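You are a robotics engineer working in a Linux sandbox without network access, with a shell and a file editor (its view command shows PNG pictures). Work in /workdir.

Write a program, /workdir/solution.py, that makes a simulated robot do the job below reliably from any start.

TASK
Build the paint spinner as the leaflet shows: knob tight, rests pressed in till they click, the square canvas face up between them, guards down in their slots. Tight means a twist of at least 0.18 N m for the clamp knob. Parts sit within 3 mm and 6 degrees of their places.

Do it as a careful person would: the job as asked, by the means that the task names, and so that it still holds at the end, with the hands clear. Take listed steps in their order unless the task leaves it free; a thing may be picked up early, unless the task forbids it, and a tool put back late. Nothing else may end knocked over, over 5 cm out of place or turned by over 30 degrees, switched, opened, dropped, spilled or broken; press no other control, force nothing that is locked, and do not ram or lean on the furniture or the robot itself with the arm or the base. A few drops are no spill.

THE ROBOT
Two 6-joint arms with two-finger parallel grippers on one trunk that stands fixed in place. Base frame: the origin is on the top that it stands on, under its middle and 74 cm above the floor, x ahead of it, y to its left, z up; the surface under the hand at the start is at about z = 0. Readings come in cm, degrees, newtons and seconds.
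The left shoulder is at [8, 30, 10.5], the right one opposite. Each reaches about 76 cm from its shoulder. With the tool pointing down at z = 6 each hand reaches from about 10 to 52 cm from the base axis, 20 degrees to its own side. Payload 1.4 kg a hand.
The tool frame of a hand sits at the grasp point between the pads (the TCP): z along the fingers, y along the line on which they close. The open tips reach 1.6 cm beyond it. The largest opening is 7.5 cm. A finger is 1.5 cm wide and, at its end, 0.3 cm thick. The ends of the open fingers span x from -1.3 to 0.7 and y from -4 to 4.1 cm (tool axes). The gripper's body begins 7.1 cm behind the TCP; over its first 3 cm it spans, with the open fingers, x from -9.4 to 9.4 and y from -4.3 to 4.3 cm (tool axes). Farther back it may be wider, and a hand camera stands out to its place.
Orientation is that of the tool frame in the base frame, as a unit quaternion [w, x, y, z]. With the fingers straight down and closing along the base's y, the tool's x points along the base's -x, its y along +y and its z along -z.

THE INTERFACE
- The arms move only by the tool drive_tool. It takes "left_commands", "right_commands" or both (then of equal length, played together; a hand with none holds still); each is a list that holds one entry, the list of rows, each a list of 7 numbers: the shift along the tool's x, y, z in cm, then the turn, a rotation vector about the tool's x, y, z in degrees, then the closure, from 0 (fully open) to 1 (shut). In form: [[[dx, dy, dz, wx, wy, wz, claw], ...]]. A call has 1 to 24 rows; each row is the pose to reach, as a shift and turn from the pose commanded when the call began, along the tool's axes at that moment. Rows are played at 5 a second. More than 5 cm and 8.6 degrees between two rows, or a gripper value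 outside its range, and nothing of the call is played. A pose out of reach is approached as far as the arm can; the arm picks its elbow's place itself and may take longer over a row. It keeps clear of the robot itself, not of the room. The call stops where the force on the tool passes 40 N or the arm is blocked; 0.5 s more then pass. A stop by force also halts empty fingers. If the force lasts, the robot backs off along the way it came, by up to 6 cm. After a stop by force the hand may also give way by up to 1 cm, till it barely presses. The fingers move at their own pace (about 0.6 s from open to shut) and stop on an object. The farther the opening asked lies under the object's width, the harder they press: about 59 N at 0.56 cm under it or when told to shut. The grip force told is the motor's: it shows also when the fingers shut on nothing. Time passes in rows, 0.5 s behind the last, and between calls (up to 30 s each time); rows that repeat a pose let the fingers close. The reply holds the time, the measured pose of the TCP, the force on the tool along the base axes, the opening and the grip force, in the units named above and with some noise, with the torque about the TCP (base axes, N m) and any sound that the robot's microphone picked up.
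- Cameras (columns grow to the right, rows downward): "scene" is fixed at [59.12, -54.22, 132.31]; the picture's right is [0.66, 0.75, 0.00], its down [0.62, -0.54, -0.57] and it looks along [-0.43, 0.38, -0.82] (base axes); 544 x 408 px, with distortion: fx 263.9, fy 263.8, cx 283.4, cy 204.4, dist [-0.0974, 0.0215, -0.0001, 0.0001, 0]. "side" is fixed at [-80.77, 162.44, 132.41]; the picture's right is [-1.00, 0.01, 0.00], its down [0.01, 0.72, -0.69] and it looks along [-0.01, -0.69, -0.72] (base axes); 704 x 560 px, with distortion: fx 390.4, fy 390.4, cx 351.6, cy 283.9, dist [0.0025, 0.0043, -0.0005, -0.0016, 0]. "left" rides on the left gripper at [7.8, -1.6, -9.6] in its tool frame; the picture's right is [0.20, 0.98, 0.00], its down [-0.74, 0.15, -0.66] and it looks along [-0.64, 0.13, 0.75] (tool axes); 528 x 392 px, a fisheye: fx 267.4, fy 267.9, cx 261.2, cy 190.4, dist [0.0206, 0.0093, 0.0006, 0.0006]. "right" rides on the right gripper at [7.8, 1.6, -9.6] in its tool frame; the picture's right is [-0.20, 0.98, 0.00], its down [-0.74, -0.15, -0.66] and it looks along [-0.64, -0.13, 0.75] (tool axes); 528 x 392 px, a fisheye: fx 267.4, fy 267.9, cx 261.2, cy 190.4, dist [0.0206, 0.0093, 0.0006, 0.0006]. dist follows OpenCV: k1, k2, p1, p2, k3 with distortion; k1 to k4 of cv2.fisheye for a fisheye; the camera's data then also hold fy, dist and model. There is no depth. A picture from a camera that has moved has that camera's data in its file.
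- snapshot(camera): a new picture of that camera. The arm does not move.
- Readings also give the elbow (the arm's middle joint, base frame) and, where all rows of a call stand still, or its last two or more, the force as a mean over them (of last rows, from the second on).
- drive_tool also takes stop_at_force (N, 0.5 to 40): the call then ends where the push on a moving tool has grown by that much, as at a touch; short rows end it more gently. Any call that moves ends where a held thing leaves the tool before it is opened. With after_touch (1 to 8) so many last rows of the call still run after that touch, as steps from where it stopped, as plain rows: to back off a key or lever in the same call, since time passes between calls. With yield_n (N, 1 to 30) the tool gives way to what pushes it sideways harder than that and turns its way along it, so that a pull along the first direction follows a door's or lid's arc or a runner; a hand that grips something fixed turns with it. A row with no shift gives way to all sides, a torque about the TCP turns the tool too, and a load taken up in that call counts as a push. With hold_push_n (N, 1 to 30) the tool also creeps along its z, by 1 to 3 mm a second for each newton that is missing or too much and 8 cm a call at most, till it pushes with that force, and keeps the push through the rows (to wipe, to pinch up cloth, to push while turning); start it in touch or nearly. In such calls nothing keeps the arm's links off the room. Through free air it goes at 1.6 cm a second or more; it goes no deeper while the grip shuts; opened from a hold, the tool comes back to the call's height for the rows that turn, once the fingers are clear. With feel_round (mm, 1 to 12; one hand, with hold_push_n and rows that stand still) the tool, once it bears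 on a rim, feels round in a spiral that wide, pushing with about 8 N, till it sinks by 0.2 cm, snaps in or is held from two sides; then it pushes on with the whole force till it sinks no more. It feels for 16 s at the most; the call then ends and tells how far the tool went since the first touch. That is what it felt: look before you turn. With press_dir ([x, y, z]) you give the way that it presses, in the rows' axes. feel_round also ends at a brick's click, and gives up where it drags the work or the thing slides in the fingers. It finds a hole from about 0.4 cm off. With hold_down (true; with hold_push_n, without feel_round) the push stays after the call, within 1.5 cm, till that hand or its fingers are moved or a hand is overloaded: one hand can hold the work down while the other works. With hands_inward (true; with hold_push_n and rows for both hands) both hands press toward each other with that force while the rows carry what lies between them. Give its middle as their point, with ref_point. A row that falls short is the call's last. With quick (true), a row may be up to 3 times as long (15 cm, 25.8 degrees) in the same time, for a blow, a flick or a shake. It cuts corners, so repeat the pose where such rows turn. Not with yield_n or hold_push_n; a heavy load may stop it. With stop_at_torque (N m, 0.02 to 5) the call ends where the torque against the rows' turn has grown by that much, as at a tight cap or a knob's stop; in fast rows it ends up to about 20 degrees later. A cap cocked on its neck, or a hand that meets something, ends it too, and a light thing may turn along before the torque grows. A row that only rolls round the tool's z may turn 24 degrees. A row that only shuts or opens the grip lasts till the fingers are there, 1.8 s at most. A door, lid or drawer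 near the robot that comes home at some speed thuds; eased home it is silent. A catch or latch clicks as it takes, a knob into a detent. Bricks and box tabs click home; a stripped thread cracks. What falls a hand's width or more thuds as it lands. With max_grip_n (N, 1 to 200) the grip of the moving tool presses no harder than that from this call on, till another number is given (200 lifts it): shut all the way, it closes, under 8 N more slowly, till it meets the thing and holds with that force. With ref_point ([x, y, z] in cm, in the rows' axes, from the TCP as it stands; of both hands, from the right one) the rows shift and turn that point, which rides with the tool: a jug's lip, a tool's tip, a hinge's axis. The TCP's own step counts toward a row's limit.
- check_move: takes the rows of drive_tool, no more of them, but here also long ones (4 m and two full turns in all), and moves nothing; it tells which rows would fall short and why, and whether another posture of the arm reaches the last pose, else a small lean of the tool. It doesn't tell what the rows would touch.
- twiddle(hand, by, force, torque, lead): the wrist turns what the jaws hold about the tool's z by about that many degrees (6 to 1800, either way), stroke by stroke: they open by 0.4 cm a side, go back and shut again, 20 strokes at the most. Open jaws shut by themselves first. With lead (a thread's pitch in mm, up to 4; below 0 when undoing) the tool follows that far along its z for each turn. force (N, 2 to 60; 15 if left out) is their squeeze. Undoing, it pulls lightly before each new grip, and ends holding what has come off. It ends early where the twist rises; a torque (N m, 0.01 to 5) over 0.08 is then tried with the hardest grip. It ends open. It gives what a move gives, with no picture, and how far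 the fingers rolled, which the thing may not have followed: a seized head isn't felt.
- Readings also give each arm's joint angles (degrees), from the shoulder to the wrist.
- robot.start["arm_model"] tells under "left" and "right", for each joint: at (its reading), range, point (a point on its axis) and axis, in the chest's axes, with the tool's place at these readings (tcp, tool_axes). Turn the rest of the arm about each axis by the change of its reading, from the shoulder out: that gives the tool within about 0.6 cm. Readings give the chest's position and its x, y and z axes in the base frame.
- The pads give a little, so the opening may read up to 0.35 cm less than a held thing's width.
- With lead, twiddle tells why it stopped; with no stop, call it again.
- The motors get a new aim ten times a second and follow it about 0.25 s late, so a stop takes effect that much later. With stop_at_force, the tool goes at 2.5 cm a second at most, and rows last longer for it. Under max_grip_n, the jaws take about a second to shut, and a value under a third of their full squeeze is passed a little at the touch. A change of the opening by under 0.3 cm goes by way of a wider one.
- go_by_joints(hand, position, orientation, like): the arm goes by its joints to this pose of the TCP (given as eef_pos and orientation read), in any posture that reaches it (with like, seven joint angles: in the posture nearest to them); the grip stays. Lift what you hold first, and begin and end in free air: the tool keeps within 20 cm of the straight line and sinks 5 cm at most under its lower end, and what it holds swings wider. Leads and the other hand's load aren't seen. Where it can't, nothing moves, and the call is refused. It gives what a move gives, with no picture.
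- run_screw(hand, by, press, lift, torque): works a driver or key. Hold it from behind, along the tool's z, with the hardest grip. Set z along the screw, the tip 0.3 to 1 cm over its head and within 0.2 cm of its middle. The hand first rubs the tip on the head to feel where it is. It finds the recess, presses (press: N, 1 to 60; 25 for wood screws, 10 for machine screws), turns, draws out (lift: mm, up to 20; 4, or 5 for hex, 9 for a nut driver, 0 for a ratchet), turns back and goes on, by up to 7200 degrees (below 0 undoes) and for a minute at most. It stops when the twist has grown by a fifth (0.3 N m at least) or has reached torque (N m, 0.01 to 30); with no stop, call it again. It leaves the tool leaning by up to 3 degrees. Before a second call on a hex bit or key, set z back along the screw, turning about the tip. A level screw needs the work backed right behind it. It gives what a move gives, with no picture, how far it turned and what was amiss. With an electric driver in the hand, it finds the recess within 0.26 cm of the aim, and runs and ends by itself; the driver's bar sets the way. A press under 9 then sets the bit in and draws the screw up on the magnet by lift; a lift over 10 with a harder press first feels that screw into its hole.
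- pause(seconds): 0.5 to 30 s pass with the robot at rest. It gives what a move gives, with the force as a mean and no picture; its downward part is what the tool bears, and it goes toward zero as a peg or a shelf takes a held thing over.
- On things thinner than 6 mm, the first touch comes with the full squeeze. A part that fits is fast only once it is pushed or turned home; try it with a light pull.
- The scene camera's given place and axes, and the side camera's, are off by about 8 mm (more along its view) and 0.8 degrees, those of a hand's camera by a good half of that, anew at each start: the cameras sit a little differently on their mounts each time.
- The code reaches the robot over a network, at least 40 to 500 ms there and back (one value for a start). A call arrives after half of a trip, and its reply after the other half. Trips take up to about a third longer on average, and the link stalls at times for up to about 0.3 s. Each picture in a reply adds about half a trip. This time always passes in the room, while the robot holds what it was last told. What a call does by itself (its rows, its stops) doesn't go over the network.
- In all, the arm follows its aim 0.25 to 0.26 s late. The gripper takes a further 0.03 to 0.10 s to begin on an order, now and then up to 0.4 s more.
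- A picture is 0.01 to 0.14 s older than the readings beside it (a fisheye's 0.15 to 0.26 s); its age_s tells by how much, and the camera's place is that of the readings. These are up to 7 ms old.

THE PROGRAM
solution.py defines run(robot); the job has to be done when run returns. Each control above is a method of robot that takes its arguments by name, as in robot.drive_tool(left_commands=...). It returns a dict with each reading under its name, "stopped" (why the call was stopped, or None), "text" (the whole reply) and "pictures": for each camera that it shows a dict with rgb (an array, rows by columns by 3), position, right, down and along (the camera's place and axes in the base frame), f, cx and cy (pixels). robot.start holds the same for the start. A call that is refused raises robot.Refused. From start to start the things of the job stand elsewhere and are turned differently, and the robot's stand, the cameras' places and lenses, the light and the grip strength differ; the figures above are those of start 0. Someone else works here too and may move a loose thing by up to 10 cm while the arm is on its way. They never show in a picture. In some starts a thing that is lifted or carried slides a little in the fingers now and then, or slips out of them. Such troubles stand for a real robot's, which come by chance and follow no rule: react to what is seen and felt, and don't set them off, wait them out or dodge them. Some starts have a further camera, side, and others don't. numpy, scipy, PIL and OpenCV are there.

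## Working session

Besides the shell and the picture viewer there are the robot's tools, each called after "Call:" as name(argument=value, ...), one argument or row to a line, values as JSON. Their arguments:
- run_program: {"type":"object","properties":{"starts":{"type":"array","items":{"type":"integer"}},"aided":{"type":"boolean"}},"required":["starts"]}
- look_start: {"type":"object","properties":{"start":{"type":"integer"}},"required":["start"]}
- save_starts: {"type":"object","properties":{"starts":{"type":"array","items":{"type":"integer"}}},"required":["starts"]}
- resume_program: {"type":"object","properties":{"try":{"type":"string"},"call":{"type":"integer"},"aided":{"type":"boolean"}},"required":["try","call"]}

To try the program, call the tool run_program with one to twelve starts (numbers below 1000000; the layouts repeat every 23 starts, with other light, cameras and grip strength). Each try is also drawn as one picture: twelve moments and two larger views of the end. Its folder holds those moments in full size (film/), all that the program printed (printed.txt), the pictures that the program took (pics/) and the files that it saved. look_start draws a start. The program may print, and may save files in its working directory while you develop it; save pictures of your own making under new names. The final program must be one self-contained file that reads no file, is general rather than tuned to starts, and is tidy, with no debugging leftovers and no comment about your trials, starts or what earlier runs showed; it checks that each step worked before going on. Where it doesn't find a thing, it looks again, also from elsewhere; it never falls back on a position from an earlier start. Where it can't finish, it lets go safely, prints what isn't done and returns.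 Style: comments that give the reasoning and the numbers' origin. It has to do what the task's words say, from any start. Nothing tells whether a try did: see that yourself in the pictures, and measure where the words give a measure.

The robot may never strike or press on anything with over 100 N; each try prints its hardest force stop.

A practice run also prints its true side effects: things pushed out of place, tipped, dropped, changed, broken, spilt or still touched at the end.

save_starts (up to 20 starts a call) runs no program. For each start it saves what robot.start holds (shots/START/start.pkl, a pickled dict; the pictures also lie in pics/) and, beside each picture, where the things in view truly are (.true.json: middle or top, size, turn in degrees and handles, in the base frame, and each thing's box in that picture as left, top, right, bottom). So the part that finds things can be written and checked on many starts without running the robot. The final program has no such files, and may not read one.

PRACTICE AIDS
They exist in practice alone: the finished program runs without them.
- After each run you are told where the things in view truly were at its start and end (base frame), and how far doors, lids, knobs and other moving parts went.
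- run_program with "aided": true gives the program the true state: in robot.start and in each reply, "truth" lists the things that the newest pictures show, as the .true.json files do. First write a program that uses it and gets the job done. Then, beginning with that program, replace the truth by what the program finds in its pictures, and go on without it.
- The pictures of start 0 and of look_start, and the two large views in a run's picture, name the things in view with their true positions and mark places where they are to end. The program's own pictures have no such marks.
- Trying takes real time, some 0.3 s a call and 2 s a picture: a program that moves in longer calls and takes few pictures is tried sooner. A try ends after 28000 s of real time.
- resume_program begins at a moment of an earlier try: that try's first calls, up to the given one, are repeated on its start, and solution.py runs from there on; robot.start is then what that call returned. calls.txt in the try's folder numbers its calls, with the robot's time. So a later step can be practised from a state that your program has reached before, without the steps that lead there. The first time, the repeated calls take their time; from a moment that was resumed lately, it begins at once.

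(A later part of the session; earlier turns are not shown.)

```bash
cd /workdir && cat > dev/st.py <<'EOF'
# accuracy of held-part measurement at the last hover, and what the first slide did
import sys,re,glob,numpy as np
for d in sorted(glob.glob('runs/%s_*'%sys.argv[1])):
    out=[]; last=None; anch=[]; n=0
    for l in open(d+'/notes.txt'):
        if ' == ' in l: out.append('\n   '+l.split()[3][:3]+l.split('[')[1].split()[-2][0]+':'); last=None
        if ' anchor ' in l: anch.append(l.split()[3][0]+l.split()[4])
        m=re.search(r'\((-?[\d.]+) (-?[\d.]+) (-?[\d.]+) t',l); T=[list(map(float,t)) for t in re.findall(r'\| \w+ (-?[\d.]+),(-?[\d.]+) z(-?[\d.]+)',l)]
        if ' held ' in l and m and T:
            p=np.array(m.groups(),float); t=np.array(max(T,key=lambda t:t[2])); t[2]+=.9*('rest' in l); last='e%d,%d,%d%s'%(*np.round(10*(p-t)),''.join(anch))
        if ' held ' in l or 'refit' in l: anch=[]
        if ' slide ' in l and last and m and not ' slide -' in l: out.append(last+' F'+re.search(r'F\S+,(\S+)',l).group(1)); last=None
        if ' slide -' in l: last=None
        if ' felt ' in l: out.append('felt'+l.split()[3])
        if 'snap' in l and 'heard' in l: out.append('SNAP')
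    print(d[-2:],re.sub(r'\n   \w+:(?= \n|$)','',' '.join(out)).replace('\n  ','|'))
EOF
python3 dev/st.py 022
```

```text
23     
24 | bear: e1,0,-1r14l4 F1      
25 | bear: e0,0,0r10l10 F4 | spar: e-1,0,1r11 F1 | bear: e0,0,0r12 F1 | hubr: e-4,0,2r10 F12 felt-2.28 felt0.01 e-4,0,1r8 F9 felt-0.02 e0,1,1r9 F-2 e-1,1,1r11 F0 | blar: e1,0,-2r13l11 F8 felt-2.54 | orar: e0,0,0r7l8 F1 | knor: e1,0,1l5 F3 felt-0.57 | resr: e1,-1,1 F3 SNAP felt-0.46 | resr: e1,0,0 F4 felt-0.62 SNAP | resr: e1,-1,0 F1 SNAP felt-0.61
26 | bear: e0,0,0r11l9 F1 | spar: e1,0,-1r12l7 F8 felt-2.06  | bear: e1,1,-2r12l13 F7
27 | bear: e0,0,0r11l4 F0 | spar: e-1,0,1r11 F1 felt-0.61  | bear: e-2,-1,1r10l12 F1 | hubr: e-2,-2,1r5l12 F1     
28 | bear: e1,1,-2r14l5 F1 | spar: e-2,-2,0r13l12 F1  | bear: e0,1,-1r14l8 F1 | hubr: e-2,-2,3r14l8 F10 felt-2.48     
29 | bear: e0,1,0r12l9 F1  | spar: e-1,1,0r12l4 F1 | bear: e0,1,0r12l4 F0 | hubr: e-2,-1,1r12l4 F0 | blar: e0,0,0r11l11 F1 | orar: e-1,1,0r6 F0 | knor: e0,1,1 F10 felt-0.05 e-1,3,1 F-2 e-2,1,1 F12 felt-0.55 | resr: e-1,2,1 F4 SNAP felt-0.59 | resr: e-1,2,3 F3 SNAP felt-0.26   | resr: e-1,4,3 F3 SNAP felt-0.36 | resr: e-2,3,2 F5 felt-0.0 e-2,2,2 F1 SNAP felt-0.5
30  | bear: e0,0,0r12l10 F1 | spar: e-1,-1,1r13l9 F1 | bear: e0,-1,0r13l11 F1 | hubr: e5,0,-2r9l8 F7 felt-2.62 | blar: e-1,-1,2r9l5 F1 | orar: e1,-1,1r4l10 F1 | knor: e1,0,1r4 F17 felt-0.51 | resr: e1,0,1 F8 felt-0.02 e1,1,1 F1 SNAP felt-0.46 | resr: e1,1,1 F1 SNAP felt-0.47
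32 | bear: e0,1,0r14l10 F1 | spar: e0,0,0r14l11 F2 felt-1.94
33 | bear: e1,1,-1r13l8 F1 felt-2.98 | spar: e1,1,-1r13l15 F1  | bear: e0,0,1r13l11 F1 | hubr: e1,2,1r13l12 F1
39 
44 | bear: e0,0,1r11l4 F2 felt-2.77 | spar: e-2,1,4r11l4 F1 felt-0.76 | bear: e0,0,0r11 F1 
```

```bash
cd /workdir && wc -l dev/src/*.py && cat dev/src/10_geom.py dev/src/20_arm.py
```

```text
   230 dev/src/10_geom.py
   318 dev/src/20_arm.py
   266 dev/src/30_view.py
   268 dev/src/40_parts.py
   400 dev/src/50_bench.py
   392 dev/src/60_hands.py
   409 dev/src/70_build.py
  2283 total
"""Builds the paint spinner: bearing, spacer, bearing, hub, black arm, orange arm,
knob, four rests, canvas, four guards.

Lengths are in cm, angles in degrees and forces in newtons, in the robot's base frame.
"""
import functools
import heapq
import itertools

import cv2
import numpy as np
from scipy import ndimage
from scipy.optimize import least_squares
from scipy.spatial.distance import cdist
from scipy.spatial.transform import Rotation

UP = np.array([0.0, 0.0, 1.0])


class Trouble(Exception):
    """A step did not work; the text says what was seen or felt."""


class Lost(Trouble):
    """A part is not where it was: it has been moved, or has slipped from the fingers."""


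class OutOfReach(Trouble):
    """The robot would not go all the way to a pose."""


# ---------------------------------------------------------------- geometry
# A pose is a 4 x 4 matrix. All helpers take stacks of them as well.

def turn(axis, angle):
    """The pose that turns about coordinate axis 0, 1 or 2."""
    a = np.radians(angle)
    pose = np.zeros(np.shape(a) + (4, 4)) + np.eye(4)
    i, j = (axis + 1) % 3, (axis + 2) % 3
    pose[..., i, i] = pose[..., j, j] = np.cos(a)
    pose[..., j, i] = np.sin(a)
    pose[..., i, j] = -np.sin(a)
    return pose


def shift(vector):
    pose = np.zeros(np.shape(vector)[:-1] + (4, 4)) + np.eye(4)
    pose[..., :3, 3] = vector
    return pose


def twist(six):
    """The pose made of a shift and a rotation vector."""
    pose = shift(six[:3])
    pose[:3, :3] = cv2.Rodrigues(np.radians(six[3:]))[0]
    return pose


def untwist(pose):
    return np.r_[pose[:3, 3], Rotation.from_matrix(pose[:3, :3]).as_rotvec(degrees=True)]


def inverse(pose):
    return np.linalg.inv(pose)


def place(pose, points):
    """Points given in the frame of a pose, in the frame around it."""
    if np.ndim(points) == 1:
        return pose[..., :3, :3] @ np.asarray(points, float) + pose[..., :3, 3]
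    return points @ np.swapaxes(pose[..., :3, :3], -1, -2) + pose[..., None, :3, 3]


def norm(vectors):
    return np.linalg.norm(vectors, axis=-1)


def unit(vectors):
    return vectors / (norm(vectors)[..., None] + 1e-12)


def wrap(angle, period=360):
    return (angle + period / 2) % period - period / 2


def heading(vector):
    return np.degrees(np.arctan2(vector[..., 1], vector[..., 0]))


def tilt(pose):
    """How far the z axis of a pose is from straight up."""
    return np.degrees(np.arccos(np.clip(pose[..., 2, 2], -1, 1)))


def upright(point, yaw=0.0):
    return shift(point) @ turn(2, yaw)


def flattened(pose):
    """The upright pose on the bench under a pose."""
    return upright(pose[:3, 3] * [1, 1, 0], heading(pose[:3, 0]))


def between(a, b, share):
    return a @ twist(share * untwist(inverse(a) @ b))


def grid(*axes):
    """All combinations of the values given, one in each row."""
    return np.stack(np.meshgrid(*axes, indexing="ij"), -1).reshape(-1, len(axes)).astype(float)


def hand_down(yaw, lean=0.0, toward=0.0):
    """The tool pointing down, its camera facing `yaw`, then leant to point `toward`."""
    return turn(2, toward) @ turn(1, -lean) @ turn(2, yaw - toward) @ turn(1, 180)


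def solve(residuals, start, rounds=6):
    """Gauss-Newton steps; returns the solution and its information matrix."""
    x = np.array(start, float)
    for _ in range(rounds):
        r = residuals(x)
        jac = np.array([residuals(x + 1e-4 * e) - r for e in np.eye(len(x))]).T / 1e-4
        step = np.linalg.lstsq(jac, -r, rcond=None)[0]
        x += step
        if np.abs(step).max() < 2e-3:
            break
    return x, jac.T @ jac


class Solid:
    """A box or an upright cylinder about the origin of a pose, to be kept clear of."""

    def __init__(self, pose, half, is_round=False):
        self.pose, self.half, self.is_round = pose, np.array(half, float), is_round
        self.inward = inverse(pose)

    @classmethod
    def spanning(cls, low, high, frame=np.eye(4)):
        low, high = np.array(low, float), np.array(high, float)
        return cls(frame @ shift((low + high) / 2), np.abs(high - low) / 2)

    def distance(self, points):
        p = place(self.inward, points)
        if self.is_round:
            d = np.stack([np.hypot(p[..., 0], p[..., 1]), np.abs(p[..., 2])], -1) - self.half[1:]
        else:
            d = np.abs(p) - self.half
        return norm(np.maximum(d, 0)) + np.minimum(d.max(-1), 0)

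    def hides(self, eye, points):
        a = place(self.inward, eye)
        d = place(self.inward, points) - a + 1e-9
        near, far = (-self.half - a) / d, (self.half - a) / d
        enter, leave = np.minimum(near, far).max(-1), np.maximum(near, far).min(-1)
        return (enter < leave) & (enter < 1) & (leave > 0)


# -------------------------------------------------------------- kinematics
# The links are those of robot.start["arm_model"], with its idle third joint left out
# and the left arm's mirrored joints counted in the sense of the right arm's.

SIDE = {"left": 1, "right": -1}
LINKS = np.array([[6, 0, 10.5], [2, 0, 0], [0, 0, 26.404], [24.5, 0, 6], [0, 0, -7.4], [0, 0, 0]])
SHOULDER_Y = 30.0
TCP = np.array([4.4, 0, 16.63])
Q_MIN = np.array([-148, -88, 2, -88, -88, -118.0])
Q_MAX = np.array([148, 118, 175, 88, 88, 118.0])


def chain(hand, q, link_errors=0.0):
    """The frames of the six joints and, last, that of the tool."""
    links = LINKS + link_errors
    turns = (turn(2, q[..., 0]), turn(1, q[..., 1]), turn(1, q[..., 2] - 90), turn(1, q[..., 3] - 90),
             turn(0, -q[..., 4]), turn(1, 180) @ turn(2, q[..., 5]))
    frames = [shift([0, SHOULDER_Y * SIDE[hand], 0])]
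    for link, joint in zip(links, turns):
        frames.append(frames[-1] @ shift(link) @ joint)
    return frames[1:] + [frames[-1] @ shift(TCP)]


def joints_of(hand, pose):
    """The elbow-up joint angles that read as this tool pose; NaN out of reach."""
    wrist = place(pose, -TCP) - LINKS[0] - [0, SHOULDER_Y * SIDE[hand], 0]
    swing = heading(wrist)
    local = turn(2, -swing) @ pose
    sideways = np.degrees(np.arcsin(np.clip(-local[..., 1, 2], -1, 1)))
    pitch = np.arctan2(-local[..., 0, 2], -local[..., 2, 2])
    rolled = turn(1, 180) @ turn(0, sideways) @ turn(1, -np.degrees(pitch)) @ local
    out = norm(wrist[..., :2]) - LINKS[1, 0] - LINKS[4, 2] * np.sin(pitch)
    high = wrist[..., 2] - LINKS[4, 2] * np.cos(pitch)
    upper, fore = norm(LINKS[2]), norm(LINKS[3])
    c = (out ** 2 + high ** 2 - upper ** 2 - fore ** 2) / (2 * upper * fore)
    bend = np.arccos(np.where(np.abs(c) <= 1, c, np.nan))
    shoulder = np.degrees(np.arctan2(out, high) - np.arctan2(fore * np.sin(bend), upper + fore * c))
    elbow = np.degrees(bend + np.arctan2(LINKS[3, 2], LINKS[3, 0]))
    return np.stack([swing, shoulder, elbow, np.degrees(pitch) + 180 - shoulder - elbow, sideways,
                     heading(rolled[..., :3, 0])], -1)


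def sag(q):
    """How far gravity bends each joint beyond its reading: the moments of the links' weights (N m)
    times the joints' give (degrees to the N m), as fitted to hand-camera pictures."""
    upper, fore, wrist = np.radians(np.cumsum(q[..., 1:4], -1) - [0, 13.8, 0]).T
    moments = np.cumsum([1.6 * np.sin(wrist), 5.1 * np.sin(fore), 8.6 * np.sin(upper)], 0)[::-1].T
    return moments * [0.046, 0.04, 0.19] @ np.eye(3, 6, 1)


def room_in_joints(q):
    """Degrees left to the nearest joint stop; negative out of reach."""
    return np.nan_to_num(np.minimum(q - Q_MIN, Q_MAX - q).min(-1), nan=-99)


@functools.lru_cache(maxsize=None)
def hand_balls(hand, opening):
    """The hand as balls (x, y, z, radius) in the tool frame: the two wedge-shaped fingers (their outline
    is FINGER_EDGES) at one or several openings, the gripper's body, the camera and the wrist."""
    balls = []
    for z in (1.42, 0.7, -0.2, -1.2, -2.4, -3.6, -4.9, -6.2):
        r = np.interp(z, [-7, -4.9, -1.2, 1.4], [1.3, 1.2, 0.4, 0.18])
< truncated lines 268-328 >
...lve(lambda q: np.r_[(q - rough) / 0.03, (chain(self.hand, q)[-1][:3, 3] - tip) / 0.01],
                       rough, 1)[0]
        self.width = reply[self.hand + "_grip_width"]
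        self.force = np.array(reply.get(self.hand + "_mean force", reply[self.hand + "_wrist_force"]))
        self.torque = np.array(reply[self.hand + "_wrist_torque"])
        self.heard_click |= "snap" in reply["text"] or "click" in reply["text"]

    def frames(self, q, errors=None):
        e = self.errors if errors is None else errors
        return chain(self.hand, q + e[OFFSETS] + sag(q), e[LINK_ERRORS].reshape(6, 3))

    def tool(self, q=None):
        return self.frames(self.q if q is None else q)[-1]

    def mount(self, errors=None):
        return camera_mount(self.hand) @ twist((self.errors if errors is None else errors)[MOUNT_ERROR])

    def joints_for(self, pose):
        """The readings at which the tool truly has this pose."""
        back = shift(-self.errors[LINK_ERRORS][:3])
        wanted = joints_of(self.hand, back @ pose)
        q = wanted - self.errors[OFFSETS] - sag(wanted)
        return q + wanted - joints_of(self.hand, back @ self.tool(q))

    def jacobian(self, q, point=(0, 0, 0)):
        """How a point of the tool moves, in cm for a degree of each joint."""
        here = place(self.tool(q), np.array(point))
        return (place(self.tool(q + 0.01 * np.eye(6)), np.array(point)) - here).T / 0.01

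    # Keeping clear

    def balls(self, q, opening=None, load=None):
        """Centres and radii of balls that cover upper arm and forearm (12), the fifth joint's motor,
        which stands out 10 cm in front of the wrist (2), then hand and load."""
        f = self.frames(q)
        held = np.vstack([hand_balls(self.hand, max(self.width, self.opening) if opening is None else opening),
                          self.load if load is None else load])
        upper = np.outer(np.linspace(0.2, 1, 5), LINKS[2])
        fore = np.c_[np.linspace(0, 24.5, 7), np.zeros(7), np.full(7, 6.0)]
        motor = np.array([[4, 0, -3.5], [7.3, 0, -7.4]])
        centres = np.concatenate([place(f[1], upper), place(f[2], fore), place(f[3], motor), place(f[6], held[:, :3])], -2)
        return centres, np.r_[4, 3.6, 3.6, 4.2, 5.5, 5.2, 4.6, 3.6, 3.4, 3.4, 3.8, 4.6, 4, 4.4, held[:, 3]]

    def clearance(self, q, opening=None, load=None, ignore=()):
        """The least distance to the room, the parts, the other arm and the arm's own foot."""
        centres, radii = self.balls(np.nan_to_num(q), opening, load)
        f = self.frames(np.nan_to_num(q))
        # The robot refuses to come within 2 cm of its own foot, shoulder and upper arm. The boxes are
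        # fitted to the answers of check_move, by which the large balls are 1 cm too large.
        own = [Solid(shift(self.foot), [1.65, 9.1, 4.3]), Solid(f[0] @ shift([-1.5, 0, -2.5]), [3.9, 2.2, 6.5]),
               Solid(f[1] @ shift(13 * UP), [2.4, 1.5, 15])]
        gaps = np.min([box.distance(centres[..., 11:, :]) for box in own], 0) - (radii - (radii > 1.4))[11:]
        gaps = gaps.min(-1) - self.own_margin
        middle = centres[..., 12:, :].reshape(-1, 3).mean(0)
        extent = (norm(centres - middle) + radii)[centres[..., 2] - radii < 20].max(initial=0)
        for name, solid in self.solids.items():
            is_near = solid.half.max() > 15 or solid.distance(middle) < extent + 5
            if is_near and not name.startswith(tuple(ignore)):
                gaps = np.minimum(gaps, (solid.distance(centres) - radii).min(-1))
        if "other arm" not in ignore:
            gaps = np.minimum(gaps, self.other.gap_to(centres, radii))
        # With the wrist over the shoulder's axis, the robot may swing the whole arm round.
        wrist = place(turn(2, -q[..., 0]), f[5][..., None, :3, 3] - self.foot)
        return np.where((room_in_joints(q) > 0.7) & (wrist[..., 0, 0] > 10), gaps, -99)

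    def gap_to(self, centres, radii, q=None):
        """The distance from this arm, taken as fewer and larger balls, to the other arm's balls."""
        q = self.q if q is None else q
        if self.coarse[0] is not q:
            own, sizes = self.balls(q)
            kept = []
            for i in np.argsort(-sizes):
                if np.all(norm(own[i] - own[kept]) + sizes[i] > np.maximum(sizes[kept], 1.0) + 0.5):
                    kept.append(i)
            self.coarse = q, own[kept], np.maximum(sizes[kept], 1.0) + 0.5
        _, own, sizes = self.coarse
        gaps = cdist(centres.reshape(-1, 3), own) - sizes
        return (gaps.min(1).reshape(centres.shape[:-1]) - radii).min(-1)

    def hides(self, eye, points):
        """Whether this arm is in the way between the other hand's camera and each point."""
        centres, radii = self.balls(self.q, self.width, NO_LOAD)
        if norm(centres - eye).min() < 3:
            return np.zeros(len(points), bool)
        rays, offsets = unit(points - eye), centres - eye
        along = np.clip(rays @ offsets.T, 0, norm(points - eye)[:, None] - 0.3)
        return (norm(offsets - along[..., None] * rays[:, None]) < radii + 0.3).any(1)

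    def find_way(self, goal, opening, margin, attempts=70):
        """Corners of a free way in joint space, from two trees grown toward each other, or None.
        Close to either end the way may be as near to things as that end is."""
        ends = np.array([self.aim, goal])
        end_tips = self.tool(ends)[:, :3, 3]
        end_gaps = np.array([self.clearance(np.clip(self.aim, Q_MIN + 1, Q_MAX - 1)) - 0.4,
                             self.clearance(goal, opening) - 0.15])

        def free(a, b):
            q = np.clip(np.linspace(a, b, int(np.abs(b - a).max() / 2.5) + 3), Q_MIN + 1, Q_MAX - 1)
            away = norm(self.tool(q)[:, None, :3, 3] - end_tips)
            gaps = self.clearance(q)
            if opening is not None:
                gaps = np.where(away[:, 0] < away[:, 1], gaps, self.clearance(q, opening))
            return np.all(gaps >= np.minimum(margin, (end_gaps + 0.2 * away).min(1)))

        rng = np.random.default_rng(0)
        trees = [[[ends[0]]], [[ends[1]]]]
        if free(*ends):
            return list(ends)
        for attempt in range(attempts):
            via = ends[0] + rng.uniform(-0.1, 1.1) * (ends[1] - ends[0])
            via += rng.normal([0, -8, -4, -10, 0, 0], np.array([5, 8, 8, 12, 10, 15]) * (1 + attempt % 100 / 20))
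            if attempt % 4 == 3:
                via = ends[attempt // 4 % 2] + rng.normal([0, -2, -3, -2, 0, 0], 4)
            via = np.clip(via, Q_MIN + 2, Q_MAX - 2)
            found = []
            for tree in trees:
                nearest = min(tree, key=lambda branch: norm(branch[-1] - via))
                for branch in [tree[0]] + [nearest] * (nearest is not tree[0]):
                    if free(branch[-1], via):
                        tree.append(branch + [via])
                        found.append(branch)
                        break
            if len(found) == 2:
                return found[0] + [via] + found[1][::-1]
        return None

    # Moving

    def send(self, commands, openings=None, **options):
        """Plays joint commands as rows. Returns whether a stop that `options` ask for ended them."""
        openings = np.broadcast_to(self.opening if openings is None else openings, len(commands))
        path = np.vstack([self.command, np.clip(commands, Q_MIN + 0.1, Q_MAX - 0.1)])
        counts = np.ceil(self.rows_needed(path, 4.7, 8.2) / (3 if "quick" in options else 1) + 1e-9).astype(int)
        commands = np.vstack([np.linspace(a, b, count + 1)[1:] for a, b, count in zip(path, path[1:], counts)])
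        openings = np.repeat(openings, counts)
        # Twenty rows of 8 degrees stay under the half turn that a rotation vector can hold.
        for first in range(0, len(commands), 20):
            part = commands[first:first + 20]
            self.take_readings(self.robot.drive_tool(**self.rows(part, openings[first:first + 20]), **options))
            stopped = self.reply["stopped"]
            if stopped:
                self.forget_command()
                if "left the tool" in stopped:
                    raise Lost(stopped)
                if not options.keys() & {"stop_at_force", "stop_at_torque", "feel_round"}:
                    raise Trouble(stopped)
                return True
            if "out of reach" in self.reply["text"]:
                self.forget_command()
                raise OutOfReach(f"the {self.hand} arm falls short of a pose")
        return False

    def rows(self, commands, openings):
        """Joint commands as an argument for drive_tool. The last one becomes the present command."""
        poses = inverse(chain(self.hand, self.command)[-1]) @ chain(self.hand, commands)[-1]
        claws = np.clip(1 - np.array(openings) / FULL_OPEN, 0, 1)
        self.command, self.opening = commands[-1], float(openings[-1])
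        return {self.hand + "_commands": [[[*untwist(pose).tolist(), float(claw)] for pose, claw in zip(poses, claws)]]}

    def rows_needed(self, path, step, angle):
        """For each leg of a path, how many rows of `step` cm and `angle` degrees it is long."""
        poses = chain(self.hand, path)[-1]
        moves = inverse(poses[:-1]) @ poses[1:]
        angles = np.degrees(Rotation.from_matrix(moves[:, :3, :3]).magnitude())
        return np.maximum(norm(moves[:, :3, 3]) / step, angles / angle)

    def forget_command(self):
        """After a stop the robot's command is near the measured pose, but up to 3 degrees off it under load."""
        self.command = self.aim = self.q
        self.last_way = np.zeros(6)
        self.droop = np.zeros(6)
        self.is_adrift = True

    def pushing(self, force):
        """What to add to the joints' commands for the fingertips to push straight down with this force."""
        return -GIVE * force * np.degrees(self.jacobian(self.aim, UP)[2]) / 100

    def follow(self, path, rest=0, openings=None, **options):
        """Goes through joint angles, leading each joint by its friction so that it keeps up."""
        commands = []
        for q in path:
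            self.last_way = np.clip(self.last_way + (q - self.aim) / 0.08, -1, 1)
            self.aim = q
            commands.append(q + self.droop + FRICTION * self.last_way)
        return self.send(np.array(commands + commands[-1:] * rest), openings, **options)

    def paced(self, path, step):
        """Rows along a finely sampled path, at most `step` cm or 7 degrees each, eased at both ends."""
        rows = np.maximum(self.rows_needed(path, step, min(6.8, 4 * step)), np.abs(np.diff(path, axis=0)).max(1) / 10)
        done = np.r_[0, np.cumsum(rows + 1e-9)]
        pace = np.r_[0.35, 0.7, np.ones(max(0, int(np.ceil(done[-1] - 2)))), 0.65, 0.3]
        at = np.cumsum(pace) / pace.sum() * done[-1]
        return np.stack([np.interp(at, done, joint) for joint in path.T], -1)

    def travel(self, goal, opening=None, rest=0, way=None):
        """Goes to joint angles by a free way; slower with a load, so that it keeps its seat.
        The fingers go to their new opening where they have most room."""
        for margin, attempts in ((2.5, 70), (1.2, 150), (0.4, 400)):
            way = way or self.find_way(goal, opening, margin, attempts)
        if not way:
            raise Trouble(f"no free way for the {self.hand} arm")
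        rows = self.paced(np.vstack([np.linspace(a, b, 30) for a, b in zip(way, way[1:])]), 2.8 if len(self.load) else 4.0)
        if opening is not None:
            room = self.clearance(rows, tuple(np.linspace(self.width, opening, 5).round(1))).clip(max=2)
            room = ndimage.minimum_filter1d(room, 4, origin=-2)
            opening = np.where(np.arange(len(rows) + rest) < room.argmax(), self.opening, opening)
        self.follow(rows, rest, opening)

    def straight(self, pose, step=1.0, rest=0, opening=None, **options):
        """Takes the tool to a pose along a line."""
        start = self.tool(self.aim)
        path = self.joints_for(np.array([between(start, pose, s) for s in np.linspace(0, 1, 13)]))
        if room_in_joints(path).min() < -3:
            raise Trouble(f"a straight move leaves the {self.hand} arm's reach")
        return self.follow(self.paced(path, step), rest, opening, **options)

    def settle(self, pose, point=(0, 0, 0), within=0.06, rounds=4):
        """Brings a point of the tool over where it would be at `pose`, going by the readings.
        The three big joints stick and jump on small steps, so the wrist does the last 4 mm."""
        point = np.array(point, float)
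        for _ in range(rounds):
            miss = place(pose, point) - place(self.tool(), point)
            if norm(miss[:2]) < within and abs(miss[2]) < 0.3:
                break
            jac, step = self.jacobian(self.q, point), np.zeros(6)
            if norm(miss[:2]) > 0.4 or abs(miss[2]) > 0.3:
                step[:3] = np.linalg.solve(jac[:, :3], miss)
            else:
                use = jac[:2, 3:5]
                step[3:5] = np.linalg.solve(use.T @ use + 0.004 * np.eye(2), use.T @ miss[:2])
                step[np.abs(step) * norm(jac[:2].T) < 0.03] = 0
            self.accept_position()
            self.follow(np.linspace(self.q, self.q + step, 4)[1:], 2)
        self.accept_position()

    def accept_position(self):
        """In free air, puts what the arm is off its aim down to droop, which later moves make up for.
        After a stop it is put down to the command instead, since only friction parts that from the readings."""
        if self.is_adrift:
            self.command, self.droop, self.is_adrift = self.q + FRICTION * self.last_way, np.zeros(6), False
        else:
            self.droop = np.clip(self.droop + self.aim - self.q, -4, 4)
        self.aim = self.q

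    def retreat(self, distance):
        """Draws the hand back along its fingers, as far as reach and room allow."""
        tools = self.tool(self.aim) @ shift(np.outer(np.linspace(0, -distance, 9), UP))
        gaps = self.clearance(self.joints_for(tools), self.opening)
        last = np.flatnonzero(gaps >= min(gaps[0], 0.3))[-1]
        if last:
            self.straight(tools[last], 0.8, 2)
        self.accept_position()

    def grip(self, opening, force=200):
        self.send(np.array([self.command] * 2), opening, max_grip_n=force)
        return self.width

    def look(self):
        """A picture from this hand. It is 0.2 s old, about the age of the last readings, so its
        joint angles are taken as the mean of those and the ones that come with it."""
        picture = self.robot.snapshot(camera=self.hand)["pictures"][self.hand]
        q = joints_of(self.hand, pose_of_picture(picture) @ inverse(self.read_mount))
        return self.view_of(picture, (q + self.q) / 2 if np.abs(q - self.q).max() < 0.5 else q)

    def view_of(self, picture, q):
        return View(picture, self, q)
```

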